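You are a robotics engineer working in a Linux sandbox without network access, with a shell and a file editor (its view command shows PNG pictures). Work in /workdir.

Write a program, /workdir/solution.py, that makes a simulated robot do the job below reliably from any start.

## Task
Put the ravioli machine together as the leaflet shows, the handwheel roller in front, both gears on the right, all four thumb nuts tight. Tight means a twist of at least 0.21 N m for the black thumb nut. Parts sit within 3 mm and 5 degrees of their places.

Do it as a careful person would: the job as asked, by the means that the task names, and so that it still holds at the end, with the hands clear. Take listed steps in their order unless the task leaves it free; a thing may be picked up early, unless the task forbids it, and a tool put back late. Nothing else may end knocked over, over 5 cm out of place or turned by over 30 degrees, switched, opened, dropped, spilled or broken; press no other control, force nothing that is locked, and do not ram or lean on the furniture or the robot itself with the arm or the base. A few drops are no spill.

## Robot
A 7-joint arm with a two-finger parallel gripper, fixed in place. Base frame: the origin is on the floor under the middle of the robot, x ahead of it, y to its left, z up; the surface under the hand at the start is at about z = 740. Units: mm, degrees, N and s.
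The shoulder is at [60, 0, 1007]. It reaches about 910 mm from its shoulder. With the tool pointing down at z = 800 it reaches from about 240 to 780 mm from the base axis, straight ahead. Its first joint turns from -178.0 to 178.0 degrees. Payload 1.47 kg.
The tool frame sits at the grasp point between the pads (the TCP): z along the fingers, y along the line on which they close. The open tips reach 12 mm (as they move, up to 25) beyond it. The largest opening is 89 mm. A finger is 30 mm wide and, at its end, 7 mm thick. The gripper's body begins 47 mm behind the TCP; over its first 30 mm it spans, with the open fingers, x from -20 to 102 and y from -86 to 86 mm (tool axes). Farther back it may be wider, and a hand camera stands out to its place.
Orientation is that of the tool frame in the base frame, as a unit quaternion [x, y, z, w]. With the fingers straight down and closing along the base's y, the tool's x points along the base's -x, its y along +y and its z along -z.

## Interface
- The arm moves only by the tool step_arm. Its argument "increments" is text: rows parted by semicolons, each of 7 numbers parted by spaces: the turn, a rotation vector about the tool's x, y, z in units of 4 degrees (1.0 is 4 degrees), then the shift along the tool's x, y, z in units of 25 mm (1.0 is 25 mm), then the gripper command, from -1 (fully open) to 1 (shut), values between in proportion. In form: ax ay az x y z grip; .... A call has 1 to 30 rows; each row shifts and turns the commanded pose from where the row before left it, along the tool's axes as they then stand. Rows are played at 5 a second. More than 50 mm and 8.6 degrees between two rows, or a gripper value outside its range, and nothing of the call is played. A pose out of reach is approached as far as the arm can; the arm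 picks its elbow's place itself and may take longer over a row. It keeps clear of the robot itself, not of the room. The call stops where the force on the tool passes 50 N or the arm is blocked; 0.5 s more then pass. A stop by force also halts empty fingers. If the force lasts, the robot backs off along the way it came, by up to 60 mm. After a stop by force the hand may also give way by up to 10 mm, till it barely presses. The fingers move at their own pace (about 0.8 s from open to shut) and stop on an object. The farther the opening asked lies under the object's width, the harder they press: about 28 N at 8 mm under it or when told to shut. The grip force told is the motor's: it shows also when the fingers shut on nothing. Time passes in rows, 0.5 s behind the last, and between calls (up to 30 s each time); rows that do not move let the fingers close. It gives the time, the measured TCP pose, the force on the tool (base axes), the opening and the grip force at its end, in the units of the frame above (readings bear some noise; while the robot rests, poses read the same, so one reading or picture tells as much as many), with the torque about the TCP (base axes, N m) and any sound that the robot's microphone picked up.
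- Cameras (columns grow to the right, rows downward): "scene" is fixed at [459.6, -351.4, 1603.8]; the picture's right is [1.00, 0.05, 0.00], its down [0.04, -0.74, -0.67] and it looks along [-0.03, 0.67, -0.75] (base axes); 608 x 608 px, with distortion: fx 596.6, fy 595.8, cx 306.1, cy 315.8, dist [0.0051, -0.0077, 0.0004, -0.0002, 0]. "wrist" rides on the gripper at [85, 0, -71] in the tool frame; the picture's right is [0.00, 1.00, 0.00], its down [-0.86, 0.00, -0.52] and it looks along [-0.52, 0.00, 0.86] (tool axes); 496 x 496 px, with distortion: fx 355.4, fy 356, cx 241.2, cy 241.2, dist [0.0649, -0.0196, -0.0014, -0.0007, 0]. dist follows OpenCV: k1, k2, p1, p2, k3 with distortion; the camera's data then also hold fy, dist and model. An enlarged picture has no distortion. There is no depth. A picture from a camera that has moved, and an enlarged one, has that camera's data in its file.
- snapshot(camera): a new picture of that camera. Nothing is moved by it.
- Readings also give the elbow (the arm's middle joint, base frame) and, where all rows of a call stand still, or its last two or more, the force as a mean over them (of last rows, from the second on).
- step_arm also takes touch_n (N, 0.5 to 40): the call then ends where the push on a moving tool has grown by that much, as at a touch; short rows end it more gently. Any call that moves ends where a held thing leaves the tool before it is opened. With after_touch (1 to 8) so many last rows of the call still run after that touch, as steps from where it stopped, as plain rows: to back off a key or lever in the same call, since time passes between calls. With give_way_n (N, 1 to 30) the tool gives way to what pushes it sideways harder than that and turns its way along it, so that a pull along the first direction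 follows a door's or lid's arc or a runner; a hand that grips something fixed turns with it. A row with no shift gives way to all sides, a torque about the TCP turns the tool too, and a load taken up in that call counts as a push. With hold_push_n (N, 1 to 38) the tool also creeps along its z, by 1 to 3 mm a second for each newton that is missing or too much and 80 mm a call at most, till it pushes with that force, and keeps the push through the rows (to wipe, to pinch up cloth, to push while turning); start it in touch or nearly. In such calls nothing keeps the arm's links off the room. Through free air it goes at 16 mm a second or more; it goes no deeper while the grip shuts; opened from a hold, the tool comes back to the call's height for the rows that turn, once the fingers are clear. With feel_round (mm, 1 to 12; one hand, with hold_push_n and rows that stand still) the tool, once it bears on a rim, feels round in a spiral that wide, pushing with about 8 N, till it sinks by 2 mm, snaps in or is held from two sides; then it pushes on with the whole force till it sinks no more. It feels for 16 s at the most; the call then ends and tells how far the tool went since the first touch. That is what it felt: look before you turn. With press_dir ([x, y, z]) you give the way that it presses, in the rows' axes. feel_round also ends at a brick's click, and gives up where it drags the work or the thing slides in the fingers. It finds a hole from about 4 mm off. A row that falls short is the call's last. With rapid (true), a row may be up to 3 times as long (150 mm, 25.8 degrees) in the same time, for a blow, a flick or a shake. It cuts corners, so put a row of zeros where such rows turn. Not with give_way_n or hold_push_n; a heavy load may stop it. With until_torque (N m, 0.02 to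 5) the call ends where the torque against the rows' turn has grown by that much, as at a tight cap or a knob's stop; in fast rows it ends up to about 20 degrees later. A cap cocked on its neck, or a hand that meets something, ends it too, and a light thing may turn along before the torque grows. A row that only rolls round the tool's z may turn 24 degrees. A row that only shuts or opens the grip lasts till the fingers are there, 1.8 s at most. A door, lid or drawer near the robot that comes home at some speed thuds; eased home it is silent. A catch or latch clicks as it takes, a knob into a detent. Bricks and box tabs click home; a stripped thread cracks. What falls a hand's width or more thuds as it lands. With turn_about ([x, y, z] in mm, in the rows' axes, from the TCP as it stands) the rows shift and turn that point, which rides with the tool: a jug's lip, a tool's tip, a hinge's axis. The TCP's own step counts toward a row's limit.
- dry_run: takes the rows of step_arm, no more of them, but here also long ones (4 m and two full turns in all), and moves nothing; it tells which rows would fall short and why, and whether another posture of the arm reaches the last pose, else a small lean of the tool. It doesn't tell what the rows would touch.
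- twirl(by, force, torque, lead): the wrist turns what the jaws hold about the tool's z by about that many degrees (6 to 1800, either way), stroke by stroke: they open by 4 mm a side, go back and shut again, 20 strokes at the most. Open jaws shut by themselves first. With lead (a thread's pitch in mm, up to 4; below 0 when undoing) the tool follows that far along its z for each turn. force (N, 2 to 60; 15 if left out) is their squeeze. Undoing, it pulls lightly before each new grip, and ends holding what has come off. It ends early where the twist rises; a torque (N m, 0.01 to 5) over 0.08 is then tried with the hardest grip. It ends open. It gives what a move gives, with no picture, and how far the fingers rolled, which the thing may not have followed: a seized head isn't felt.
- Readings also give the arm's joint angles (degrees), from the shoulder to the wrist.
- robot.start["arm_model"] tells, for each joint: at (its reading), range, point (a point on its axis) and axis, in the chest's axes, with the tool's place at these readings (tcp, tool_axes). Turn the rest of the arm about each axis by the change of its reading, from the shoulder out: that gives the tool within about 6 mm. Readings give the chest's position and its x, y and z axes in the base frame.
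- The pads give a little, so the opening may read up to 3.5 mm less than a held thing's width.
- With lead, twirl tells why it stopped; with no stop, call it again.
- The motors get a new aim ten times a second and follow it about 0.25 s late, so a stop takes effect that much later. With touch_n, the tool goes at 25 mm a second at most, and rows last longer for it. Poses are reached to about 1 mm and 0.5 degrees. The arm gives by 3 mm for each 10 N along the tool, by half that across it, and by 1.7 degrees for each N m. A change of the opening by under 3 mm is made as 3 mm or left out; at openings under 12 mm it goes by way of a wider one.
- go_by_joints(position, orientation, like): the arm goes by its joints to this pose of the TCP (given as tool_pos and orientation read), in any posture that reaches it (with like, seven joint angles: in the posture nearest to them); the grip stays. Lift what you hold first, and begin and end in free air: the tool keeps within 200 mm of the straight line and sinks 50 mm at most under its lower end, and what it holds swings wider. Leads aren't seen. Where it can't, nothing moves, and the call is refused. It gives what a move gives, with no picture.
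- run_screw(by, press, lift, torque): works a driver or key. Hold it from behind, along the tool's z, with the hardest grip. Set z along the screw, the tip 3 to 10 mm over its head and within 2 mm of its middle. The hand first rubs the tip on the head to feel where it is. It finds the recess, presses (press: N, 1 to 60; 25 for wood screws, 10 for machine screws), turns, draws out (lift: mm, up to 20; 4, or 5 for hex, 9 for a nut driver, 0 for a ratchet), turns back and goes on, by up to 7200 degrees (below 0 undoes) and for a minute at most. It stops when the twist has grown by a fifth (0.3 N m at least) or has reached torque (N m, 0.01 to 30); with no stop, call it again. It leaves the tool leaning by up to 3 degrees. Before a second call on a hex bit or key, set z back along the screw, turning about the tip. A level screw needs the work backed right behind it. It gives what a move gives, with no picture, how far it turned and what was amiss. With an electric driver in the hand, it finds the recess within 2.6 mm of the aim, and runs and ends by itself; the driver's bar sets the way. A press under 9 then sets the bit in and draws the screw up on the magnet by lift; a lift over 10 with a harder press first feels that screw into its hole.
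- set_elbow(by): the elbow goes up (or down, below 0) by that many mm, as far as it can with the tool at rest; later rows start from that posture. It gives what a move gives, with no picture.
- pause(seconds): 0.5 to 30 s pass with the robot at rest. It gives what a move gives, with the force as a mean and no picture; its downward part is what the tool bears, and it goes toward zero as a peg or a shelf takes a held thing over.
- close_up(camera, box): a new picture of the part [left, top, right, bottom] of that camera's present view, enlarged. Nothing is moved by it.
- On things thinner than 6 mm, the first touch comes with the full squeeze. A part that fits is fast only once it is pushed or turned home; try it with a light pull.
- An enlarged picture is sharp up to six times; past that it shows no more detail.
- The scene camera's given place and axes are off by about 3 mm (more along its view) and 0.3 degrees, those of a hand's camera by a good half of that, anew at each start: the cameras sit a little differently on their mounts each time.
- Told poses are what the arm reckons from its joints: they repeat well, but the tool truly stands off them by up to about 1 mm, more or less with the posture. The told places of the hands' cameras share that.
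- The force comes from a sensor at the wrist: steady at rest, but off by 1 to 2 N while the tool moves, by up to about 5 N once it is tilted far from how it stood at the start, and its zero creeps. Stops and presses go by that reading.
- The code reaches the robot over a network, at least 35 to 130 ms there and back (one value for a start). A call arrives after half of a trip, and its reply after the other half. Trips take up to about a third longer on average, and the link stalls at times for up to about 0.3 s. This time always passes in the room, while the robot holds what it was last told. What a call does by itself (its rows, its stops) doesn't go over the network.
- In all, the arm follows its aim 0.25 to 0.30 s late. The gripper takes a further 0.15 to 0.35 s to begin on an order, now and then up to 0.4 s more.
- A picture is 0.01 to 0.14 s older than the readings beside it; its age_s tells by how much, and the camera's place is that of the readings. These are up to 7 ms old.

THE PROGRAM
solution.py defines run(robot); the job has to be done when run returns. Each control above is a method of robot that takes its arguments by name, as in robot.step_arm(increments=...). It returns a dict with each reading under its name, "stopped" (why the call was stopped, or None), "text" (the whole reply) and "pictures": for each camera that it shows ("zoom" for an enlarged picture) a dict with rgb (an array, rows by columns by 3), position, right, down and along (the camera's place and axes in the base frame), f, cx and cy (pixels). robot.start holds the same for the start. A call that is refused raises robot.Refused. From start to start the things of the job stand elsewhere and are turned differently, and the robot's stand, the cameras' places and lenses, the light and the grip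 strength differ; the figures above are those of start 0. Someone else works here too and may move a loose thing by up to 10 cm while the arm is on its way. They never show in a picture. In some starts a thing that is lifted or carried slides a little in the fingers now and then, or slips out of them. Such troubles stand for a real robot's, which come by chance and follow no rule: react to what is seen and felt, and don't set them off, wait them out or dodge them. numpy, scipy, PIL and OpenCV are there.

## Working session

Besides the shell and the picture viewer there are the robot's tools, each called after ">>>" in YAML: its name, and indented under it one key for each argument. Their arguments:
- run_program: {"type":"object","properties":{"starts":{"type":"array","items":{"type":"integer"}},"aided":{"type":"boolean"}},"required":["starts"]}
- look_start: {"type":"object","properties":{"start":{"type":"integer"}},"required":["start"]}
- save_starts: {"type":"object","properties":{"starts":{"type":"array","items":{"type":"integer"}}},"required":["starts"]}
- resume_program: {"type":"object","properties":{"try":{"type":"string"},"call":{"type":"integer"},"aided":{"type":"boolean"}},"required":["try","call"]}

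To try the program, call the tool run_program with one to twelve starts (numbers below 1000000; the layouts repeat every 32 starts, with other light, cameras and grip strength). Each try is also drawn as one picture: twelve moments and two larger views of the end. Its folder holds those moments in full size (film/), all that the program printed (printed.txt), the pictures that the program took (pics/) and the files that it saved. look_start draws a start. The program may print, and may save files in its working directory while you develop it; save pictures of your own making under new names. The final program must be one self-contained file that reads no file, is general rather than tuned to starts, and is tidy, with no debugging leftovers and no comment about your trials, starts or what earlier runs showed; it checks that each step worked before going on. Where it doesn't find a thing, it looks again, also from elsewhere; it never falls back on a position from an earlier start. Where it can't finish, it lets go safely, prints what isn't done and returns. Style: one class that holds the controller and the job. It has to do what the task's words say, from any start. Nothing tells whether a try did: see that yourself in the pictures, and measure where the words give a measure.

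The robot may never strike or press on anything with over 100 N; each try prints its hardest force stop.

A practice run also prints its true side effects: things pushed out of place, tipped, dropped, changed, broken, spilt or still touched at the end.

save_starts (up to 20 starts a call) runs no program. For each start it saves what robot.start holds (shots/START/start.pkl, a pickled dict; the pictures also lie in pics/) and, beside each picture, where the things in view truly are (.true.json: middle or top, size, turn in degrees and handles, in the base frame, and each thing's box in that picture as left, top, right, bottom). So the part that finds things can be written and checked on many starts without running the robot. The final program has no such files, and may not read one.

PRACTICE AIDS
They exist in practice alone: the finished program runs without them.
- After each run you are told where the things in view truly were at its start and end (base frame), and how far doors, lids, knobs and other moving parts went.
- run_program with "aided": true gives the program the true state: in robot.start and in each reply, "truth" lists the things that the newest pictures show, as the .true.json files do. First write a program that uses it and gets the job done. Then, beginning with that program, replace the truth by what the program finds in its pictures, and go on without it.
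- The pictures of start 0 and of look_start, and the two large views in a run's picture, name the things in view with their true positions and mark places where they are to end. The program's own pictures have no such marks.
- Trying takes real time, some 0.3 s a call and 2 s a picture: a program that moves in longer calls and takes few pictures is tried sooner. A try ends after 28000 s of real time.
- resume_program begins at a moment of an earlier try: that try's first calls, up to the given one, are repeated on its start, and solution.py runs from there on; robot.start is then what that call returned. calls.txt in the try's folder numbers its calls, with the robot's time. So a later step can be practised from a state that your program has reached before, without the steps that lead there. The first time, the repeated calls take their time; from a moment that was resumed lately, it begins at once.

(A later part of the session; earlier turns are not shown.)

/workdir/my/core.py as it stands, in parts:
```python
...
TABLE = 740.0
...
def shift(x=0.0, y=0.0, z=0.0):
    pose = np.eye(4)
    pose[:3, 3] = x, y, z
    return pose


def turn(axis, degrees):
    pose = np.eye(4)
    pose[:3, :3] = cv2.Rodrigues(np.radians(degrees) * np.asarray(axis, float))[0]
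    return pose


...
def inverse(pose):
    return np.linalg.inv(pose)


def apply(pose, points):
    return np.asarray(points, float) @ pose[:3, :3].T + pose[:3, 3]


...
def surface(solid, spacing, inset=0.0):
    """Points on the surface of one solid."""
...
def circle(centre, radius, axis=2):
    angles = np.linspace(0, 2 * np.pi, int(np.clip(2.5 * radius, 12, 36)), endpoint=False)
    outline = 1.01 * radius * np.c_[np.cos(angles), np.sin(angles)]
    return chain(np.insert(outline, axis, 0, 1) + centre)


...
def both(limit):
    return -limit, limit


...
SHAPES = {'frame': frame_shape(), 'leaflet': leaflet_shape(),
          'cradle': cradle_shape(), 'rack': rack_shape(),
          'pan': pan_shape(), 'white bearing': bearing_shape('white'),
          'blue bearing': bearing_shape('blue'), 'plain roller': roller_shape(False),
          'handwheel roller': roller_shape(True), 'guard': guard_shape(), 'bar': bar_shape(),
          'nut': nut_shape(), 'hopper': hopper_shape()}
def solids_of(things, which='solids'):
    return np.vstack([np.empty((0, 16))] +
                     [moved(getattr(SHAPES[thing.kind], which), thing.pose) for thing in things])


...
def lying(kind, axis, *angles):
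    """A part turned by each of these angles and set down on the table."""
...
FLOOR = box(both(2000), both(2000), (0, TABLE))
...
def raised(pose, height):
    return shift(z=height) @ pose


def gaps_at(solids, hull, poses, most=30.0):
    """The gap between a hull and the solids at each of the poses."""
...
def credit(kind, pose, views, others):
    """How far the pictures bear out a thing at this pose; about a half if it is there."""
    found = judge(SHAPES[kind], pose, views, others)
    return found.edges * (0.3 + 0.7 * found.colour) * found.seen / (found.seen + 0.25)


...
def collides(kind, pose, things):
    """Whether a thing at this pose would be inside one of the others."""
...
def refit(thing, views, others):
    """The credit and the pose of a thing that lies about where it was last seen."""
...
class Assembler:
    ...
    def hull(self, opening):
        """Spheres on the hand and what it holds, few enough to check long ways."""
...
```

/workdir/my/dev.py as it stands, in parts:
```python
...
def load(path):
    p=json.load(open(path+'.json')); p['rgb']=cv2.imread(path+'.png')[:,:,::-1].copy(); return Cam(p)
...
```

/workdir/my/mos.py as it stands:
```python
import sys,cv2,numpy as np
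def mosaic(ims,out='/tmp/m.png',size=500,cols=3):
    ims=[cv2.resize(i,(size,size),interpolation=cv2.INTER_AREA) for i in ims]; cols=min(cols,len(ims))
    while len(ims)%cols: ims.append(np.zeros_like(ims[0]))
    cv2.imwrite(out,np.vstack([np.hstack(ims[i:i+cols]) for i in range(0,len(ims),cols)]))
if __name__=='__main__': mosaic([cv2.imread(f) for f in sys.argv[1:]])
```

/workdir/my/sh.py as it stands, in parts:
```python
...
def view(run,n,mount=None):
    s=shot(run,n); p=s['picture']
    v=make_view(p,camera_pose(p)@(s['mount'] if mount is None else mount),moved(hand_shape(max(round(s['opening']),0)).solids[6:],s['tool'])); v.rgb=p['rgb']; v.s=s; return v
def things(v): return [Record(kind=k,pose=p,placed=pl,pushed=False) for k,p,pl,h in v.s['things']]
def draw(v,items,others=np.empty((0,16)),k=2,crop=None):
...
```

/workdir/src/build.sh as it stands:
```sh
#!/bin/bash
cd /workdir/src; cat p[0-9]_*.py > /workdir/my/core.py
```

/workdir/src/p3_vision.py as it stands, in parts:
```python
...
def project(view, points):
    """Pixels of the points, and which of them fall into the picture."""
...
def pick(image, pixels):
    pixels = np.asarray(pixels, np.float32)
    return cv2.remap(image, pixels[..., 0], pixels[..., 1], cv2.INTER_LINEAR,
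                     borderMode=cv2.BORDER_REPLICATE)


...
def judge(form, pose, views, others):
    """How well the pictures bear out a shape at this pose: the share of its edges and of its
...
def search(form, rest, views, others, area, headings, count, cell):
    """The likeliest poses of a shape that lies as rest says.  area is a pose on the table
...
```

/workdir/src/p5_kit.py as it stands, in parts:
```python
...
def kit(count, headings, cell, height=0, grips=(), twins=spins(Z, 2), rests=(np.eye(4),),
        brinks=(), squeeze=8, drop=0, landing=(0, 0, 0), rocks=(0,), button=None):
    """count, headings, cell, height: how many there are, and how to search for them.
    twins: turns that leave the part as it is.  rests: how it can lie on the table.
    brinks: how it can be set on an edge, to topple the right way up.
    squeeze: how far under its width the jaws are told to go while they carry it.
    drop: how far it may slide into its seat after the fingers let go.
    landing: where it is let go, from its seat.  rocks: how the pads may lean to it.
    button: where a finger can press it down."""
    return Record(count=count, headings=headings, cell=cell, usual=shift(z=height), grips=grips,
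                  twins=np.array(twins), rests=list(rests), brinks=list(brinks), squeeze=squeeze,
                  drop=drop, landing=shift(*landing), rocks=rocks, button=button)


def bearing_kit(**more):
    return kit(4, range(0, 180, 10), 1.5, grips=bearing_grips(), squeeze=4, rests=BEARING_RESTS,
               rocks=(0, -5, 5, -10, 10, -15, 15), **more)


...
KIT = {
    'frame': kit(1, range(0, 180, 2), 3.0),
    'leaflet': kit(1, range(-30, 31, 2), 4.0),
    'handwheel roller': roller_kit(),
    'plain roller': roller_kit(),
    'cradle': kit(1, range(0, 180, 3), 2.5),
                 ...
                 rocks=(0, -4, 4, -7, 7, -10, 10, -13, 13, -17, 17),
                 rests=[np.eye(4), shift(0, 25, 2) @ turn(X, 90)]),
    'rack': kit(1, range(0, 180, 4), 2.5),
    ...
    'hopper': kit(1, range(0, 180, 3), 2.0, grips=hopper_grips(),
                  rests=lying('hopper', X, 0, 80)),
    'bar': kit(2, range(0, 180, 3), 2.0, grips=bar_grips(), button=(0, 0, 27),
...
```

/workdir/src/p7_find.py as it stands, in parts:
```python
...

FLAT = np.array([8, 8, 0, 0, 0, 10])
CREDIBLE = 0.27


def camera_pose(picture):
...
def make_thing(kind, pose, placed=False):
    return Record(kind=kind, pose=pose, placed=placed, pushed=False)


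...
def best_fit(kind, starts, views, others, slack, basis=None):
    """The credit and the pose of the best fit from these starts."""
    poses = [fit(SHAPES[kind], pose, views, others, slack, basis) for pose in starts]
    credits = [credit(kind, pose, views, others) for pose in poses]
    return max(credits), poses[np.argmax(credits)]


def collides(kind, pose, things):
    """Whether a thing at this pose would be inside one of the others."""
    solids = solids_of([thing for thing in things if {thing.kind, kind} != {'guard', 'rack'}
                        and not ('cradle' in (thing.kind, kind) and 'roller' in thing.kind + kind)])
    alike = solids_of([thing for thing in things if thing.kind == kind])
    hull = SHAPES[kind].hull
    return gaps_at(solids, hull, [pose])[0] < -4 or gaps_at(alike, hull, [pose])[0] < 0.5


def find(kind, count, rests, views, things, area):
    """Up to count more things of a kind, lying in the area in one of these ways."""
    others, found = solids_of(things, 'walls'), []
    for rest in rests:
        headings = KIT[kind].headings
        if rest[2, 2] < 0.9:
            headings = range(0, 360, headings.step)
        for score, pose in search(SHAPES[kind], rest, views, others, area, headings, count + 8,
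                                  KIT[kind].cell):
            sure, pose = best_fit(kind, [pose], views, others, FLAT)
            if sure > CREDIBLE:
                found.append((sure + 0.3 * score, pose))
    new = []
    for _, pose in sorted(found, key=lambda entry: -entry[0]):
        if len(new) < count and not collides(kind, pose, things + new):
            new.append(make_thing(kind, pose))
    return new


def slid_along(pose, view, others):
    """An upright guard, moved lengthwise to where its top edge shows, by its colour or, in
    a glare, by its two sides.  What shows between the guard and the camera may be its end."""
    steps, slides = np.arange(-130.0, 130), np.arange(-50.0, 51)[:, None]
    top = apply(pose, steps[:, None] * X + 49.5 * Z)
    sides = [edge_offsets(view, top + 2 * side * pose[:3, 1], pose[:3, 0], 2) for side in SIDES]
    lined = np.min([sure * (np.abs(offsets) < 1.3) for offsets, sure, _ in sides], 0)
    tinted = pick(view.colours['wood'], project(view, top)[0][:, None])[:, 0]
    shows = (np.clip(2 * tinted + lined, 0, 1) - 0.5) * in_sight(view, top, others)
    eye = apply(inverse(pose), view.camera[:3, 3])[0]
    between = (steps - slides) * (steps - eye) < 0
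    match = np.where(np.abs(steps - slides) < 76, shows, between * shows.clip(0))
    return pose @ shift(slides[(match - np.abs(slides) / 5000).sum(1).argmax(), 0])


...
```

```bash
cd /workdir; cat src/p2_shapes.py; cat my/sh.py; ls runs/030_*/case_*.pkl | wc -l
```

```text
# ---------------------------------------------------------------------------
# Shapes: solids, the edges that show in a picture, and colours

def chain(corners, closed=True):
    corners = np.asarray(corners, float)
    edges = np.stack([corners, np.roll(corners, -1, 0)], 1)
    return edges if closed else edges[:-1]


def level(outline, z, closed=True):
    return chain(np.insert(np.asarray(outline, float), 2, z, 1), closed)


def prism(outline, axis, ends):
    faces = [np.insert(np.asarray(outline, float), axis, end, 1) for end in ends]
    return np.concatenate([chain(faces[0]), chain(faces[1]), np.stack(faces, 1)])


def rectangle(xs, ys):
    return [(xs[0], ys[0]), (xs[1], ys[0]), (xs[1], ys[1]), (xs[0], ys[1])]


def circle(centre, radius, axis=2):
    angles = np.linspace(0, 2 * np.pi, int(np.clip(2.5 * radius, 12, 36)), endpoint=False)
    outline = 1.01 * radius * np.c_[np.cos(angles), np.sin(angles)]
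    return chain(np.insert(outline, axis, 0, 1) + centre)


def mirrored(edges, axis):
    return np.concatenate([edges, edges * (1 - 2 * np.eye(3)[axis])])


def both(limit):
    return -limit, limit


def samples(edges, spacing):
    """Points along the edges, and the way that the edge runs at each."""
    ways = edges[:, 1] - edges[:, 0]
    counts = np.maximum(1, np.round(np.linalg.norm(ways, axis=1) / spacing)).astype(int)
    index = np.repeat(np.arange(len(edges)), counts)
    part = np.concatenate([(np.arange(n) + 0.5) / n for n in counts])
    return edges[index, 0] + ways[index] * part[:, None], unit(ways[index])


def shape(solids, edges, spacing, tubes=(), colours=(), walls=None):
    """tubes: (start, end, radius) of round bodies, whose outline depends on the view.
    colours: (name, solids).  walls: what hides the edges, if not the solids."""
    solids = np.vstack(solids)
    points, ways = samples(np.concatenate(edges), spacing)
    skins = {name: np.vstack([surface(solid, 2 * spacing, 1.0) for solid in np.vstack(bodies)])
             for name, bodies in colours}
    return Record(solids=solids, walls=solids if walls is None else np.vstack(walls),
                  points=points, ways=ways, spacing=spacing, tubes=tubes, skins=skins,
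                  hull=spheres(solids, 2 * spacing))


def frame_shape():
    half = [(75, 8), (75, 120), (42, 120), (40, 117), (40, 76), (13, 76), (13, 117), (11, 120)]
    plate = half + [(-y, z) for y, z in half[::-1]]
    edges = [mirrored(prism(plate, 0, (77.2, 93)), 0), level(rectangle(both(100), both(85)), 5.5)]
    red, studs, tubes = [box(both(100), both(85), (0, 8))], [], []
    for side in SIDES:
        xs = (77 * side, 93 * side)
        red += [box(xs, both(75), (0, 76)), box(xs, both(13), (76, 120)),
                box((100 * side, 118 * side), both(12), (0, 5)),
                box((67 * side, 77 * side), both(50), (8, 12)),
                box(both(66), (77 * side, 81 * side), (8, 12))]
        for end in SIDES:
            x, y = 85 * side, 60 * end
            red += [box(xs, (40 * end, 75 * end), (76, 120)),
                    box((71.2 * side, 77 * side), (y - 6, y + 6), (62, 118))]
            studs.append(rod((x, y, 120), (x, y, 148), 4))
            tubes.append(((x, y, 122), (x, y, 146), 4))
            edges.append(circle((x, y, 148), 3))
    return shape(red + studs, edges, 4.0, tubes, [('red', red)])


def bearing_shape(colour):
    """The white ones have their groove on top, the blue ones below."""
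    grooved, plain, floor, wall = (22, 0, 15.7, 19.5) if colour == 'white' else (0, 22, 6.3, 2.5)
    ear = [(12.5, 6), (12.5, 16.5), (8.5, 16.5), (8.5, 13)]
    half = ear + [(-x, y) for x, y in ear[::-1]]
    groove = [(-6, grooved), (-6, wall), (-2.5, floor), (2.5, floor), (6, wall), (6, grooved)]
    edges = [mirrored(level(half, grooved), 1),
             level(half + [(-x, -y) for x, y in half], plain),
             mirrored(chain([(12.5, y, z) for y, z in groove], False), 0),
             mirrored(chain([(-12.5, 2.5, floor), (12.5, 2.5, floor)], False), 1),
             mirrored(np.array([[(x, y, 2), (x, y, 20)] for x, y in half[1:3] + half[5:7]]), 1)]
    solids = [box(both(12.5), both(13), (plain, floor))]
    for side in SIDES:
        solids.append(box(both(12.5), (6 * side, 13 * side), (floor, grooved)))
        solids += [box((8.5 * end, 12.5 * end), (12 * side, 16.5 * side), (0, 22)) for end in SIDES]
    return shape(solids, edges, 1.5, colours=[(colour, solids)])


def roller_shape(handwheel):
    """The origin is the middle of the drum; the gear is at +x."""
    bodies = [(-50, 50, 26), (104, 114, 25.5), (-108 if handwheel else -99, 104, 6),
              (-71, -67, 9), (67, 71, 9)] + [(-128, -108.5, 25)] * handwheel
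    solids = [rod((a, 0, 0), (b, 0, 0), radius) for a, b, radius in bodies]
    edges = [circle((x, 0, 0), radius, 0) for a, b, radius in bodies for x in (a, b)]
    tubes = [((a, 0, 0), (b, 0, 0), radius) for a, b, radius in bodies]
    colours = [('yellow', solids[1:2])] + [('black', solids[5:])] * handwheel
    return shape(solids, edges, 3.0, tubes, colours)


def guard_shape():
    solids = [box(both(76), both(2), (0, 50))]
    outline = [(-76, 50), (76, 50), (76, 3), (73, 0), (-73, 0), (-76, 3)]
    return shape(solids, [prism(outline, 1, both(2))], 3.0, colours=[('yellow', solids)])


def bar_shape():
    solids = [box(both(12), both(75), (0, 12)), rod((0, 0, 12), (0, 0, 28), 4)]
    edges = [prism(rectangle(both(12), both(75)), 2, (0, 12)), circle((0, 0, 28), 2)]
    edges += [circle((0, 60 * side, z), 4.8) for side in SIDES for z in (0, 12)]
    return shape(solids, edges, 3.0, [((0, 0, 13), (0, 0, 24), 4)])


def nut_shape():
    knob, collar = rod((0, 0, 5), (0, 0, 19), 13), rod((0, 0, 0), (0, 0, 5), 9)
    angles = np.radians(np.arange(0, 360, 7.5))
    star = (13.25 + 1.25 * np.cos(8 * angles))[:, None] * np.c_[np.cos(angles), np.sin(angles)]
    edges = [level(star, 19), level(star, 5), circle((0, 0, 19), 4.7), circle((0, 0, 0), 9),
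             circle((0, 0, 0), 4.7)]
    return shape([rod((0, 0, 5), (0, 0, 19), 14.2), collar], edges, 1.5,
                 colours=[('black', [knob]), ('yellow', [collar])], walls=[knob, collar])


def hopper_shape():
    edges = [level(rectangle(both(53), both(28)), 65), level(rectangle(both(50), both(25)), 65)]
    solids = []
    for side in SIDES:
        tab = [(56 * side, 14), (97 * side, 14), (97 * side, -14), (56 * side, -14)]
        edges += [level(tab, 3, False), circle((85 * side, 0, 3), 5),
                  mirrored(chain([(53, 28 * side, 65), (53, 16.5 * side, 0)], False), 0),
                  chain([(-53, 16.5 * side, 0), (53, 16.5 * side, 0)], False)]
        xs = (50 * side, 53 * side)
        solids += [beam((0, 15 * side, 0.3), (0, 26.5 * side, 64.7), 106, 3),
                   box((50 * side, 97 * side), both(14), (0, 3)),
                   box(xs, both(17), (0, 25)), box(xs, both(21), (25, 45)),
                   box(xs, both(25), (45, 65))]
    return shape(solids, edges, 3.0)


def pan_shape():
    corner = [(64.3, 67), (62, 72), (57, 74.3)]
    half = corner + [(-x, y) for x, y in corner[::-1]]
    outline = np.array(half + [(-x, -y) for x, y in half])
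    solids = [box(both(65), both(75), (0, 2))]
    for side in SIDES:
        solids += [box((62 * side, 65 * side), both(75), (0, 20)),
                   box(both(65), (72 * side, 75 * side), (0, 20))]
    return shape(solids, [level(outline, 20), level(rectangle(both(57.5), both(67.5)), 2.5)], 3.0)


def cradle_shape():
    wood = [box(both(90), both(65), (0, 6))]
    edges = [level(rectangle(both(90), both(65)), 6)]
    for side in SIDES:
        xs = (80 * side, 90 * side)
        wood.append(box(xs, both(65), (6, 30)))
        for ys in ((-65, -46.5), both(33.5), (46.5, 65)):
            wood.append(box(xs, ys, (30, 42)))
            edges.append(level(rectangle(xs, ys), 42))
    return shape(wood, edges, 3.0, colours=[('wood', wood)])


def leaflet_shape():
    lean = shift(z=6) @ turn(X, -30)
    sheet = np.insert(rectangle(both(210), (0, 298)), 1, 0, 1)
    return shape([moved(box(both(210), (0, 8), (0, 298)), lean), box(both(210), (0, 192), (0, 3))],
                 [chain(apply(lean, sheet))], 6.0)


def rack_shape():
    wood = [box(both(50), both(32), (0, 16))]
    return shape(wood, [prism(rectangle(both(50), both(32)), 2, (0, 16))], 3.0,
                 colours=[('wood', wood)])


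SHAPES = {'frame': frame_shape(), 'leaflet': leaflet_shape(),
          'cradle': cradle_shape(), 'rack': rack_shape(),
          'pan': pan_shape(), 'white bearing': bearing_shape('white'),
          'blue bearing': bearing_shape('blue'), 'plain roller': roller_shape(False),
          'handwheel roller': roller_shape(True), 'guard': guard_shape(), 'bar': bar_shape(),
          'nut': nut_shape(), 'hopper': hopper_shape()}


def solids_of(things, which='solids'):
    return np.vstack([np.empty((0, 16))] +
                     [moved(getattr(SHAPES[thing.kind], which), thing.pose) for thing in things])


# ---------------------------------------------------------------------------
# The hand, in the tool's axes

def fingertip(opening):
    """How far the tips reach beyond the TCP; the fingers swing on links."""
    return np.sqrt(50 ** 2 - (opening / 2 - 10.5) ** 2) - 24.9


@lru_cache(maxsize=None)
def hand_shape(opening):
    half, tip = opening / 2, fingertip(opening)
    solids = [box((-23, 27), both(50), (-100, -47)), box(both(32), both(46), (-140, -85)),
              rod((0, 0, -140), (0, 0, -230), 40), box((-57, -32), both(17), (-121, -79)),
              moved(box(both(13), both(14), both(13)), shift(90, 0, -81) @ turn(Y, -31)),
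              rod((82, 0, -88), (33, 0, -121), 7)]
    for side in SIDES:
        joint, elbow = (0, side * (half + 11.5), tip - 46), (0, side * (half + 27), tip - 62)
        knuckle = (0, side * (46 + 0.42 * opening), -43 - 0.27 * opening)
        solids += [box(both(16), (side * half, side * (half + 7)), (tip - 40, tip)),
                   box(both(8.5), (side * (half + 7), side * (half + 14)), (tip - 42, tip - 8)),
                   beam(joint, elbow, 28, 14, 6), beam(joint, (0, side * 18, -60), 28, 12),
                   beam(elbow, knuckle, 14, 12, 5), beam(knuckle, (0, side * 42, -80), 14, 12)]
    solids = np.vstack(solids)
    return Record(solids=solids, hull=spheres(solids))

import sys; sys.path.insert(0,'/workdir/my')
import pickle, glob, time, numpy as np, cv2, core as C
from core import *
from mos import mosaic
np.set_printoptions(precision=1,suppress=True,linewidth=200)
def shot(run,n):
    s=pickle.load(open(f'/workdir/runs/{run}/sh/{n:03d}.pkl','rb')); s['picture']['rgb']=cv2.imdecode(s['picture']['rgb'],1); return s
def shots(run): return sorted(int(f.split('/')[-1][:-4]) for f in glob.glob(f'/workdir/runs/{run}/sh/*'))
def view(run,n,mount=None):
    s=shot(run,n); p=s['picture']
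    v=make_view(p,camera_pose(p)@(s['mount'] if mount is None else mount),moved(hand_shape(max(round(s['opening']),0)).solids[6:],s['tool'])); v.rgb=p['rgb']; v.s=s; return v
def things(v): return [Record(kind=k,pose=p,placed=pl,pushed=False) for k,p,pl,h in v.s['things']]
def draw(v,items,others=np.empty((0,16)),k=2,crop=None):
    im=cv2.resize(v.rgb[:,:,::-1],None,fx=k,fy=k,interpolation=cv2.INTER_CUBIC)
    for i,(kind,pose) in enumerate(items):
        pts,_=visible_edges(v,SHAPES[kind],pose,others)
        if len(pts):
            for x,y in (project(v,apply(pose,pts))[0]+0.5)*k-0.5: cv2.circle(im,(int(round(x)),int(round(y))),1,[(0,255,0),(255,0,255),(255,255,0)][i%3],-1)
    if crop is not None:
        c,r=crop; r=int(k*r*v.focal[0]/np.linalg.norm(c-v.camera[:3,3])); x,y=project(v,np.array([c]))[0][0]*k
        im=cv2.getRectSubPix(im,(2*r,2*r),(float(np.clip(x,0,k*495)),float(np.clip(y,0,k*495))))
    return im
def six(P): return '%s %s'%(P[:3,3],rotation_vector(P))
70
```

```bash
cd /workdir/my; cat > t35.py <<'E'
from sh import *
import collections
def cases():
    for f in sorted(glob.glob('/workdir/runs/03*/case_*.pkl')):
        c=pickle.load(open(f,'rb')); c['run']=f.split('/')[-2]; c['n']=int(f.split('_')[-1][:-4]); yield c
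if __name__=='__main__':
  by=collections.defaultdict(list)
  for c in cases():
    st=pickle.load(open(f"/workdir/runs/{c['run']}/state_{c['state']:03d}.pkl",'rb'))
    F=inverse(st['frame'])
    by[c['kind']].append('%s#%d:'%(c['run'][-2:],c['n'])+','.join('z%d/%d'%(apply(F,t['centre'])[2],t['tilt']) for t in c['truth']))
  for k,v in by.items(): print(k,' '.join(v))
  print(c['truth'])
E
python t35.py; cat dr sb
```

```text
pan 41#40:z10/0 68#41:z10/0 70#39:z9/0 77#39:z10/0 77#65:z21/2
guard 41#112:z32/5 41#153:z5/92 41#170:z32/5 68#108:z32/57 68#138:z20/90,z30/9 68#175:z20/90,z49/90 68#206:z20/90,z49/90 68#237:z20/90,z49/90 68#268:z20/90,z49/90 68#299:z20/90,z49/90 68#330:z20/90,z49/90 68#351:z20/90,z49/90 68#372:z20/90,z49/90 68#393:z20/90,z49/90 68#414:z20/90,z49/90 68#435:z20/90,z49/90 68#456:z20/90,z49/90 68#477:z20/90,z49/90 68#498:z20/90,z49/90 68#519:z20/90,z49/90 70#92:z30/0 70#118:z4/91 70#161:z4/91 70#187:z4/94 77#105:z32/57 77#135:z20/90,z2/90 77#152:z20/90 77#169:z20/90 77#186:z20/90 77#203:z20/90 77#220:z20/90 77#237:z20/90 77#254:z20/90 77#271:z20/90 77#288:z20/90 77#305:z20/90 77#322:z20/90 77#339:z20/90 77#356:z20/90 77#373:z20/90 77#402:z20/90,z2/90 77#431:z20/90,z2/90
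bar 41#427:z32/0 41#456:z32/0,z14/0 68#549:z22/8 68#582:z14/0 68#620:z14/0 68#648:z16/8 70#247:z13/0 70#271:z11/90 70#309:z11/90 70#331:z11/90 77#475:z14/0 77#499:z14/0 77#549:z14/0 77#571:z14/0
hopper 41#663:z32/0 41#685:z32/0 68#690:z22/80 68#712:z22/80 68#751:z34/62 70#384:z31/0 70#406:z31/0 77#607:z22/80 77#629:z30/63
[{'name': 'filling hopper', 'centre': [703.0, 241.0, 770.0], 'size': [194.0, 56.0, 65.0], 'yaw': -47.0, 'tilt': 63, 'foot_top_z': [730.0, 809.0]}]
#!/usr/bin/env python3
"""dr RUN START [from to]: compact story of a drill"""
import sys,re
L=open('/workdir/runs/%s_start%s/log.txt'%tuple(sys.argv[1:3])).read().split('\n'); out=[]; n=0
a,b=(map(int,sys.argv[3:5]) if len(sys.argv)>3 else (0,1e9))
sq=lambda s:re.sub(r'\s+',' ',re.sub(r'(\d)\.\d?(?=[ \]])',r'\1',s)).replace('[ ','[')
for l in L:
    if l.startswith('   #'): n=int(l.split()[0][1:])
    if not a<=n<=b: continue
    if l.startswith('FUMBLE'): e='\n#%d DROP '%n+sq(l[7:])
    elif l.startswith('CASE'): e='=> '+sq(l[l.index('['):]).replace('array','').replace('(','').replace(')','')
    elif l.startswith('gather') and n>25: e=re.sub(r'\s+',' ',l.split(':',1)[1].split('lacking')[0].strip()).replace('[ ','[').replace('-0.0','0').replace('.0','')
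    elif l.startswith('Setback') and 'slipped' not in l: e='!%s'%' '.join(w for w in l[9:].rstrip('.').split() if w not in('the','a'))[-22:]
    elif l.startswith('==') and 'STAGE' in l: e='stage'
    elif l.startswith(('SKIP','Traceback')): e='#%d '%n+l[:10]
    else: continue
    if e and e not in out[-3:]: out.append(e)
print(' '.join(out))
#!/bin/bash
# sb RUN : setbacks of all starts of a run
for d in /workdir/runs/$1_start*; do echo "--- $(basename $d)"; awk '/^   #/{n=$1} /Setback|heard|GIVE|END|Error|Not done|together/{print n, $0}' $d/log.txt | sed 's/ F\[.*\] w/ w/' | cut -c1-120 | awk '{k=$0; sub(/^[^ ]* /,"",k); if(k!=p) print; p=k}' | head -${2:-12}; done
```

```bash
cd /workdir/my; cat > t36.py <<'E'
from t35 import *
def centre(kind,pose):
    h=SHAPES[kind].hull[0]; return apply(pose,(h.min(0)+h.max(0))/2)
def distinct():
    seen=[]
    for c in cases():
        key=(c['run'],[tuple(t['centre']) for t in c['truth']])
        if key in seen: continue
        seen.append(key); yield c
def load(c):
    V=[view(c['run'],n) for n in c['views']]; T=things(V[-1]); kind=c['kind']
    allT=[t for v in V for t in v.s['truth'] if kind in t['name']]
    T=[t for t in T if t.kind!=kind or t.placed or (any(np.linalg.norm(centre(kind,t.pose)-u['centre'])<8 for u in allT))]
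    return V,T
if __name__=='__main__':
    ims=[]
    for c in distinct():
        t=c['truth'][0]
        if t['tilt'] in (0,80,90) and t['centre'][2]<757 or c['kind']=='hopper' and t['tilt'] in (0,80): continue
        V,T=load(c); im=draw(V[0],[],crop=(np.array(t['centre']),120)); im=cv2.resize(im,(330,330))
        cv2.putText(im,'%s#%d %s'%(c['run'][-2:],c['n'],c['kind']),(3,15),0,0.5,(0,255,0),1); ims.append(im)
    print(len(ims))
    while len(ims)%5: ims.append(ims[0]*0)
    cv2.imwrite('/tmp/m.png',np.vstack([np.hstack(ims[i:i+5]) for i in range(0,len(ims),5)]))
E
python t36.py
```

```text
22
```

View /tmp/m.png

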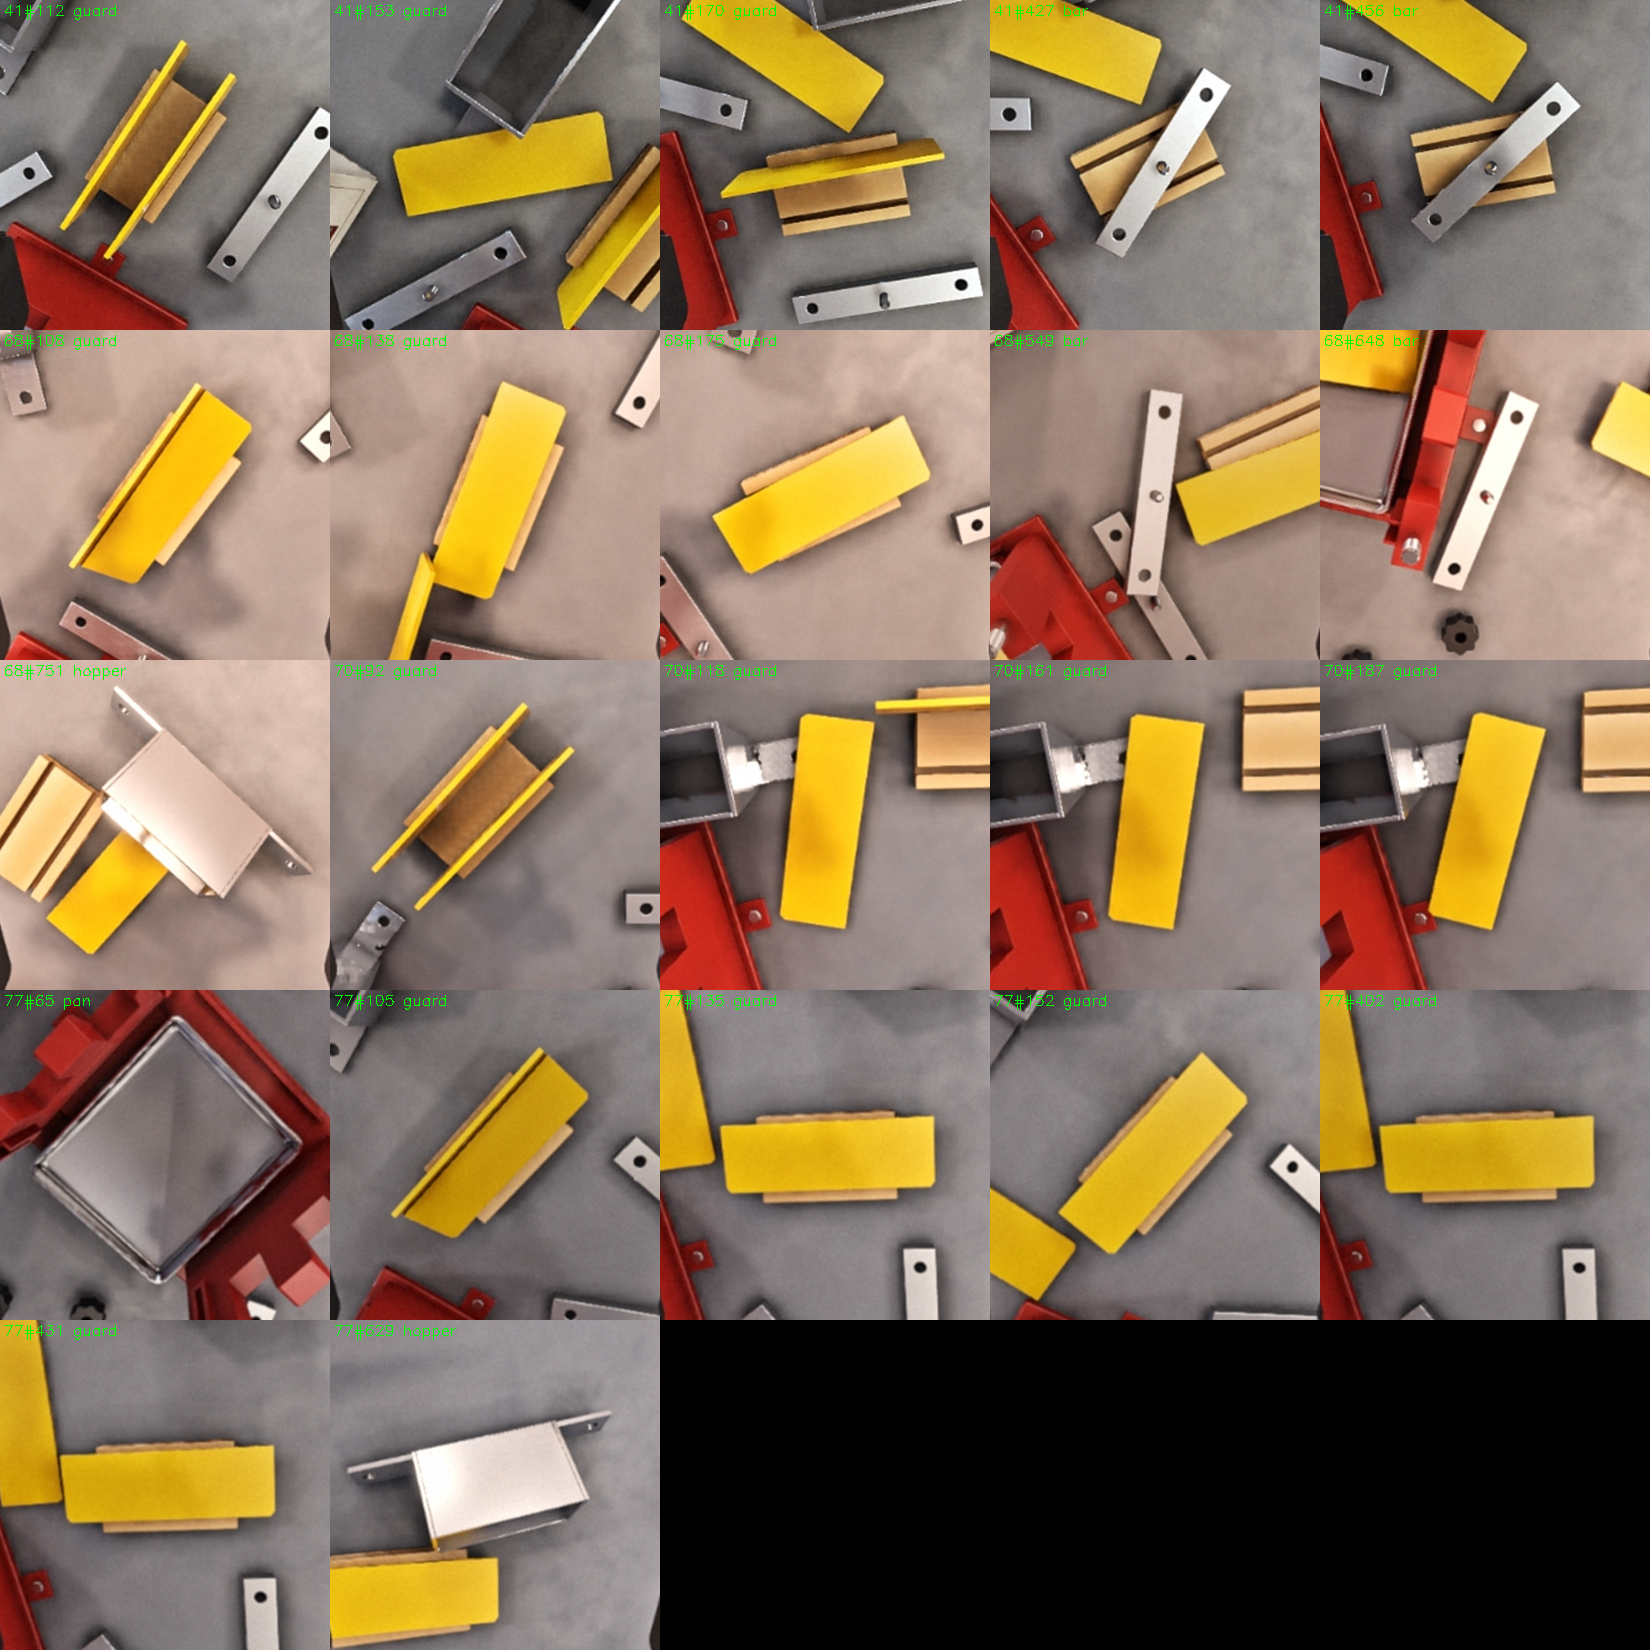

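```bash
cd /workdir/my; cat > t37.py <<'E'
from t36 import *
import multiprocessing as mp
LEANS={'guard':lying('guard',X,30,60),'hopper':lying('hopper',X,30,58),'bar':lying('bar',Y,45)}
def one(c):
    cv2.setNumThreads(1)
    V,T=load(c); kind=c['kind']; t0=time.process_time(); others=solids_of(T,'walls')
    area=(shift(*c['truth'][0]['centre'][:2],TABLE)@shift(30,-20),both(130),both(130))
    S=[]
    for rest in KIT[kind].rests+LEANS.get(kind,[]):
        for h in (0,8,16,24):
            S+=search(SHAPES[kind],raised(rest,h),V,others,area,range(0,360,2*KIT[kind].headings.step),2,KIT[kind].cell*1.3)
    t1=time.process_time()
    R=[]
    for rank,(sc,p) in enumerate(sorted(S,key=lambda s:-s[0])):
        for _ in range(2): p=fit(SHAPES[kind],p,V,others,np.array([8,8,8,10,10,10.]),shift(*centre(kind,p)))
        j=judge(SHAPES[kind],p,V,others)
        R.append((credit(kind,p,V,others),p,rank,sc,j,collides(kind,p,T)))
    return c,R,t1-t0,time.process_time()-t1
if __name__=='__main__':
    out=list(mp.Pool(2).imap(one,list(distinct()))); pickle.dump(out,open('/tmp/t37.pkl','wb'))
E
cat > t38.py <<'E'
from t36 import *
for c,R,a,b in pickle.load(open('/tmp/t37.pkl','rb')):
    kind=c['kind']; R.sort(key=lambda r:-r[0])
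    def err(p): 
        t=min(c['truth'],key=lambda t:np.linalg.norm(centre(kind,p)-t['centre'])); return np.linalg.norm(centre(kind,p)-t['centre']),abs(np.degrees(np.arccos(np.clip(p[2,2],-1,1)))-t['tilt'])
    good=[r for r in R if err(r[1])[0]<3.5 and err(r[1])[1]<9]; bad=[r for r in R if not(err(r[1])[0]<3.5 and err(r[1])[1]<9)]
    f=lambda r:'%.2f(s%.1f e%.0f/%.0f%s)'%(r[0],r[4].seen,*err(r[1]),' X' if r[5] else '')
    print(c['run'][-2:],c['n'],kind[:3],'%.0f+%.0fs'%(a,b),'good',len(good),'rank',min([r[2] for r in good],default=-1),f(good[0]) if good else '-','bad',' '.join(map(f,bad[:1])))
E
export OMP_NUM_THREADS=1 OPENBLAS_NUM_THREADS=1; time python t37.py; python t38.py
```

```text
41 40 pan 1+1s good 0 rank -1 - bad 0.53(s3.8 e4/2)
41 112 gua 6+3s good 0 rank -1 - bad 0.49(s2.9 e5/3)
41 153 gua 6+3s good 0 rank -1 - bad 0.38(s4.0 e13/14)
41 170 gua 6+3s good 0 rank -1 - bad 0.46(s4.0 e93/88 X)
41 427 bar 4+3s good 0 rank -1 - bad 0.30(s1.7 e161/11 X)
41 456 bar 4+3s good 1 rank 12 0.35(s3.5 e3/1) bad 0.42(s3.3 e21/154)
41 663 hop 6+4s good 2 rank 0 0.39(s3.7 e3/1) bad 0.35(s3.8 e18/83)
41 685 hop 6+4s good 0 rank -1 - bad 0.39(s4.2 e4/1)
68 41 pan 1+1s good 2 rank 0 0.62(s3.9 e2/2) bad 0.48(s3.9 e11/2)
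68 108 gua 6+2s good 7 rank 0 0.75(s2.0 e1/0 X) bad 0.70(s2.0 e2/64 X)
68 138 gua 6+3s good 5 rank 8 0.60(s4.4 e1/2) bad 0.42(s3.5 e17/1)
68 175 gua 6+3s good 10 rank 0 0.61(s4.1 e1/0) bad 0.37(s4.1 e15/0)
68 549 bar 4+3s good 5 rank 0 0.73(s3.5 e1/1 X) bad 0.60(s1.8 e85/3 X)
68 582 bar 5+3s good 4 rank 0 0.67(s3.4 e3/4) bad 0.68(s3.0 e17/173)
68 620 bar 4+2s good 5 rank 0 0.72(s3.0 e1/1) bad 0.40(s3.0 e11/1)
68 648 bar 4+2s good 5 rank 0 0.72(s2.9 e1/3) bad 0.41(s3.0 e14/6)
68 690 hop 6+4s good 5 rank 0 0.62(s4.7 e1/0) bad 0.33(s4.8 e11/0)
68 712 hop 6+3s good 4 rank 0 0.60(s4.6 e1/1) bad 0.28(s4.6 e17/1)
68 751 hop 5+4s good 0 rank -1 - bad 0.66(s4.4 e15/1)
70 39 pan 1+1s good 3 rank 0 0.70(s3.9 e2/2) bad 0.38(s3.9 e26/7)
70 92 gua 5+2s good 4 rank 0 0.69(s3.0 e2/1) bad 0.43(s2.9 e46/13 X)
70 118 gua 6+3s good 8 rank 0 0.82(s4.0 e1/2) bad 0.48(s4.0 e10/4 X)
70 161 gua 6+3s good 10 rank 0 0.82(s4.0 e1/2) bad 0.48(s4.0 e6/2)
70 187 gua 6+3s good 9 rank 0 0.81(s3.9 e1/1) bad 0.44(s3.9 e13/1)
70 247 bar 5+3s good 4 rank 0 0.74(s3.4 e1/0) bad 0.68(s3.4 e152/1 X)
70 271 bar 4+3s good 3 rank 1 0.65(s2.9 e2/0) bad 0.61(s2.9 e4/9)
70 309 bar 5+3s good 0 rank -1 - bad 0.67(s2.9 e5/11)
70 331 bar 5+3s good 0 rank -1 - bad 0.70(s3.3 e4/11)
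70 384 hop 6+5s good 3 rank 0 0.73(s3.4 e2/0) bad 0.39(s3.6 e5/82)
70 406 hop 6+5s good 3 rank 0 0.75(s3.4 e1/0) bad 0.58(s3.4 e4/0)
77 39 pan 1+1s good 3 rank 0 0.66(s3.9 e3/2) bad 0.43(s4.0 e11/3)
77 65 pan 1+1s good 0 rank -1 - bad 0.39(s1.6 e41/1 X)
77 105 gua 6+2s good 3 rank 0 0.74(s2.0 e2/0 X) bad 0.63(s2.4 e26/56 X)
77 135 gua 5+2s good 6 rank 0 0.72(s4.2 e2/3) bad 0.36(s3.9 e17/32)
77 152 gua 5+2s good 9 rank 0 0.72(s4.1 e1/2) bad 0.42(s4.1 e17/6)
77 402 gua 5+2s good 5 rank 2 0.76(s4.2 e2/1) bad 0.38(s3.9 e15/31)
77 431 gua 5+3s good 8 rank 2 0.74(s4.2 e1/1) bad 0.31(s3.9 e34/1)
77 475 bar 4+2s good 4 rank 0 0.68(s3.4 e1/1) bad 0.72(s3.0 e100/2 X)
77 499 bar 5+3s good 2 rank 0 0.70(s3.5 e1/0) bad 0.73(s2.8 e77/1 X)
77 549 bar 5+3s good 5 rank 0 0.71(s3.5 e2/6) bad 0.44(s3.5 e11/5)
77 571 bar 4+2s good 4 rank 0 0.69(s3.5 e2/4) bad 0.46(s3.6 e6/1)
77 607 hop 6+4s good 3 rank 0 0.63(s4.5 e1/0) bad 0.30(s4.5 e16/54)
77 629 hop 6+4s good 6 rank 0 0.62(s5.0 e0/1) bad 0.39(s4.9 e12/13)
real	2m47.616s
user	5m22.306s
sys	0m0.604s
```

```bash
cd /workdir/my; cat > t39.py <<'E'
from t36 import *
import collections
S=collections.defaultdict(list)
for c in distinct():
    if c['run'][-2:]=='41': continue
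    V,T=load(c)
    for t in T:
        if t.placed or np.linalg.norm(t.pose[:2,3]-c['truth'][0]['centre'][:2])>170: continue
        o=solids_of([u for u in T if u is not t],'walls')
        if judge(SHAPES[t.kind],t.pose,V[:2],o).seen>0.6:
            S[t.kind].append((refit(t,V[:2],o)[0],refit(t,V,o)[0]))
np.set_printoptions(precision=2)
for k,v in S.items(): print(k,len(v),np.percentile(v,[0,20,50,100],axis=0).T.ravel())
E
export OMP_NUM_THREADS=1 OPENBLAS_NUM_THREADS=1; time python t39.py
cd ../runs; python - <<'E'
import glob,re,collections,numpy as np
S=collections.defaultdict(list)
for f in glob.glob('02[5-9]_*/log.txt'):
    if '41' in f: continue
    k=None
    for l in open(f):
        if l.startswith('=='): k=l.split('->')[0].split(None,2)[2]
        if l.startswith('line_up'): S[k].append(float(re.search(r'credit (\S+)',l)[1]))
for k,v in S.items(): print(k,len(v),np.percentile(v,[0,5,20,50,100]).round(2))
E
```

```text
bar 13 [0.58 0.61 0.67 0.69 0.58 0.65 0.68 0.74]
guard 12 [0.14 0.28 0.34 0.69 0.12 0.22 0.29 0.74]
rack 20 [0.28 0.39 0.46 0.74 0.21 0.42 0.45 0.66]
leaflet 3 [0.7  0.7  0.71 0.72 0.78 0.79 0.8  0.81]
blue bearing 2 [0.52 0.54 0.58 0.64 0.55 0.56 0.57 0.6 ]
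nut 15 [0.63 0.66 0.67 0.69 0.62 0.7  0.71 0.74]
hopper 8 [0.6  0.6  0.62 0.68 0.63 0.68 0.68 0.69]
white bearing 4 [0.55 0.55 0.57 0.61 0.53 0.54 0.56 0.6 ]
pan  14 [0.42 0.44 0.48 0.52 0.55]
white bearing  60 [0.39 0.43 0.47 0.52 0.65]
plain roller  13 [0.38 0.39 0.4  0.43 0.51]
handwheel roller  13 [0.41 0.42 0.43 0.45 0.51]
blue bearing  60 [0.44 0.53 0.6  0.64 0.7 ]
guard  40 [0.34 0.36 0.5  0.59 0.69]
bar  38 [0.35 0.36 0.37 0.62 0.67]
nut  47 [0.42 0.44 0.58 0.62 0.69]
hopper  10 [0.55 0.55 0.59 0.62 0.69]
real	0m36.024s
user	0m35.728s
sys	0m0.153s
```

```bash
cd /workdir/src; cp -r /workdir/src /workdir/my/versions/src2; python - <<'E'
import re
def sub(f,a,b):
    s=open(f).read(); assert s.count(a)==1,(f,a,s.count(a)); open(f,'w').write(s.replace(a,b))
def between(f,a,b,new):
    s=open(f).read(); i=s.index(a); j=s.index(b,i); open(f,'w').write(s[:i]+new+s[j:])
sub('p7_find.py','''FLAT = np.array([8, 8, 0, 0, 0, 10])
CREDIBLE = 0.27
''','''FLAT = np.array([8, 8, 0, 0, 0, 10])
FREE = np.array([8, 8, 8, 10, 10, 10])
CREDIBLE, LIKELY, CERTAIN = 0.27, 0.42, 0.52
''')
between('p7_find.py','def collides','def slid_along','''def collides(kind, pose, things):
    """Whether a thing at this pose would be inside the table or one of the others."""
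    solids = solids_of([thing for thing in things if {thing.kind, kind} != {'guard', 'rack'}
                        and not ('cradle' in (thing.kind, kind) and 'roller' in thing.kind + kind)])
    alike = solids_of([thing for thing in things if thing.kind == kind])
    core = np.vstack([surface(solid, 6, 5) for solid in SHAPES[kind].solids]), np.zeros(1)
    return (gaps_at(np.vstack([solids, FLOOR]), SHAPES[kind].hull, [pose])[0] < -4
            or gaps_at(alike, core, [pose])[0] < 1)


def find(kind, count, rests, views, things, area, least=CREDIBLE, slacks=(FLAT,)):
    """Up to count more things of a kind, lying in the area in one of these ways."""
    others, entry, starts, found = solids_of(things, 'walls'), KIT[kind], [], []
    for rest in rests:
        headings = entry.headings if rest[2, 2] > 0.9 else range(0, 360, entry.headings.step)
        starts += search(SHAPES[kind], rest, views, others, area, headings,
                         min(count + 8, 2 + 30 // len(rests)), entry.cell)
    for score, pose in sorted(starts, key=lambda start: -start[0])[:40]:
        for slack in slacks:
            sure, pose = best_fit(kind, [pose], views, others, slack)
        if sure > least:
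            found.append((sure + 0.3 * score, pose))
    new = []
    for _, pose in sorted(found, key=lambda entry: -entry[0]):
        if len(new) < count and not collides(kind, pose, things + new):
            new.append(make_thing(kind, pose))
    return new


def find_fallen(kind, views, things, area, least):
    """A part that lies any way: on the table, or else on or against other things."""
    entry = KIT[kind]
    perches = [raised(rest, high) for rest in entry.rests + entry.leans for high in range(0, 140, 9)]
    return (find(kind, 1, [entry.usual] + entry.rests, views, things, area, max(least, CERTAIN))
            or find(kind, 1, perches, views, things, area, least, (FREE, FREE)))


''')
sub('p5_kit.py','''        brinks=(), squeeze''','''        leans=(), brinks=(), squeeze''')
sub('p5_kit.py','''    brinks: how it''','''    leans: how it can lean on other things.
    brinks: how it''')
between('p5_kit.py','''    return Record(count=count''','''

def bearing_kit''','''    return Record(count=count, headings=headings, cell=cell, usual=shift(z=height), grips=grips,
                  twins=np.array(twins), rests=list(rests), leans=list(leans), brinks=list(brinks),
                  squeeze=squeeze, drop=drop, landing=shift(*landing), rocks=rocks, button=button)
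''')
sub('p5_kit.py','''shift(0, 25, 2) @ turn(X, 90)]),''','''shift(0, 25, 2) @ turn(X, 90)], leans=lying('guard', X, 30, 60)),''')
sub('p5_kit.py','''rests=lying('hopper', X, 0, 80)),''','''rests=lying('hopper', X, 0, 80), leans=lying('hopper', X, 30, 58)),''')
E
sh build.sh; cd ../my; cat > t40.py <<'E'
from t36 import *
import multiprocessing as mp
def one(c):
    cv2.setNumThreads(1)
    V,T=load(c); kind=c['kind']; t0=time.process_time()
    area=(shift(*c['truth'][0]['centre'][:2],TABLE)@shift(30,-20),both(130),both(130))
    r=find_fallen(kind,V[:2],T,area,LIKELY); s='%s#%d %s %.0fs '%(c['run'][-2:],c['n'],kind[:3],time.process_time()-t0)
    if not r: return s+'NONE',None
    p=r[0].pose; t=min(c['truth'],key=lambda t:np.linalg.norm(centre(kind,p)-t['centre'])); o=solids_of(T,'walls')
    s+='%.2f e%.0f/%.0f'%(credit(kind,p,V[:2],o),np.linalg.norm(centre(kind,p)-t['centre']),abs(np.degrees(np.arccos(np.clip(p[2,2],-1,1)))-t['tilt']))
    return s,p
if __name__=='__main__':
    cs=[c for c in distinct() if c['run'][:3] in sys.argv[1:] and c['run']!='030_start41' and c['truth']]
    out=list(mp.Pool(2).imap(one,cs)); print(' | '.join(s for s,p in out)); pickle.dump(list(zip(cs,out)),open('/tmp/t40.pkl','wb'))
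E
export OMP_NUM_THREADS=1 OPENBLAS_NUM_THREADS=1; time python t40.py 030
```

```text
68#41 pan 1s 0.56 e1/0 | 68#108 gua 30s 0.75 e2/1 | 68#138 gua 30s 0.57 e1/1 | 68#175 gua 31s 0.62 e0/3 | 68#549 bar 16s 0.72 e1/1 | 68#582 bar 2s 0.62 e2/0 | 68#620 bar 2s 0.67 e2/0 | 68#648 bar 2s 0.62 e1/8 | 68#690 hop 2s 0.57 e1/0 | 68#712 hop 2s 0.57 e1/0 | 68#751 hop 30s 0.63 e15/0 | 70#39 pan 1s 0.59 e2/0 | 70#92 gua 1s 0.70 e1/0 | 70#118 gua 2s 0.67 e3/1 | 70#161 gua 2s 0.68 e3/1 | 70#187 gua 2s 0.66 e3/4 | 70#247 bar 2s 0.73 e2/0 | 70#271 bar 2s 0.64 e2/0 | 70#309 bar 2s 0.62 e2/0 | 70#331 bar 2s 0.61 e2/0 | 70#384 hop 2s 0.76 e1/0 | 70#406 hop 2s 0.77 e1/0 | 77#39 pan 1s 0.57 e0/0 | 77#65 pan 5s NONE | 77#105 gua 31s 0.47 e19/30 | 77#135 gua 32s 0.77 e3/3 | 77#152 gua 32s 0.75 e1/0 | 77#402 gua 32s 0.79 e3/2 | 77#431 gua 33s 0.79 e1/1 | 77#475 bar 2s 0.71 e2/0 | 77#499 bar 2s 0.68 e2/0 | 77#549 bar 2s 0.65 e2/0 | 77#571 bar 2s 0.65 e2/0 | 77#607 hop 2s 0.65 e1/0 | 77#629 hop 31s 0.64 e1/0
real	3m16.887s
user	6m11.077s
sys	0m4.644s
```

```bash
cd /workdir/my; cat > t41.py <<'E'
from t36 import *
def cut(pose,views):
    zs=np.arange(-2,4,.5); s=0
    for view in views:
        for xs,sign in (((74.5,75.2),-1),((70,71),1)):
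            P=[(side*x,0,z) for side in SIDES for x in xs for z in zs]
            s+=sign*pick(view.colours['yellow'],project(view,apply(pose,P))[0][:,None]).sum()/8/len(views)
    return s
ims=[]
for c,(s,p) in pickle.load(open('/tmp/t40.pkl','rb')):
    if p is None or not(c['kind']=='guard' and p[2,2]<.9 or c['n']==751): continue
    V,T=load(c); o=solids_of(T,'walls')
    if c['kind']=='guard':
        F=[p,p@shift(z=50)@turn(X,180)]
        cu=[cut(f,V[:2]) for f in F]; print(s,'cut %.2f %.2f'%tuple(cu),'credit %.3f %.3f'%tuple(credit('guard',f,V[:2],o) for f in F))
        p=F[np.argmax(cu)]; v=V[0]; v.rgb=v.rgb.copy(); x,y=project(v,apply(p,[(0,0,5)]))[0][0]; cv2.circle(v.rgb,(int(x),int(y)),3,(0,0,255),-1)
        im=draw(v,[],crop=(centre('guard',p),95))
    else: im=draw(V[0],[('hopper',p)],crop=(centre('hopper',p),110))
    ims.append(cv2.resize(im,(380,380)))
while len(ims)%4: ims.append(ims[0]*0)
cv2.imwrite('/tmp/m.png',np.vstack([np.hstack(ims[i:i+4]) for i in range(0,len(ims),4)]))
E
python t41.py
```

```text
68#108 gua 30s 0.75 e2/1 cut 1.05 0.37 credit 0.749 0.716
68#138 gua 30s 0.57 e1/1 cut 0.41 1.38 credit 0.569 0.582
68#175 gua 31s 0.62 e0/3 cut 1.58 0.45 credit 0.620 0.610
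70#118 gua 2s 0.67 e3/1 cut 0.57 1.58 credit 0.674 0.711
70#161 gua 2s 0.68 e3/1 cut 0.52 1.56 credit 0.678 0.709
70#187 gua 2s 0.66 e3/4 cut 1.48 0.51 credit 0.656 0.630
77#105 gua 31s 0.47 e19/30 cut 0.00 1.44 credit 0.469 0.461
77#135 gua 32s 0.77 e3/3 cut 2.22 1.40 credit 0.766 0.754
77#152 gua 32s 0.75 e1/0 cut 2.03 0.71 credit 0.749 0.723
77#402 gua 32s 0.79 e3/2 cut 2.17 1.03 credit 0.789 0.780
77#431 gua 33s 0.79 e1/1 cut 1.62 0.63 credit 0.786 0.763
```

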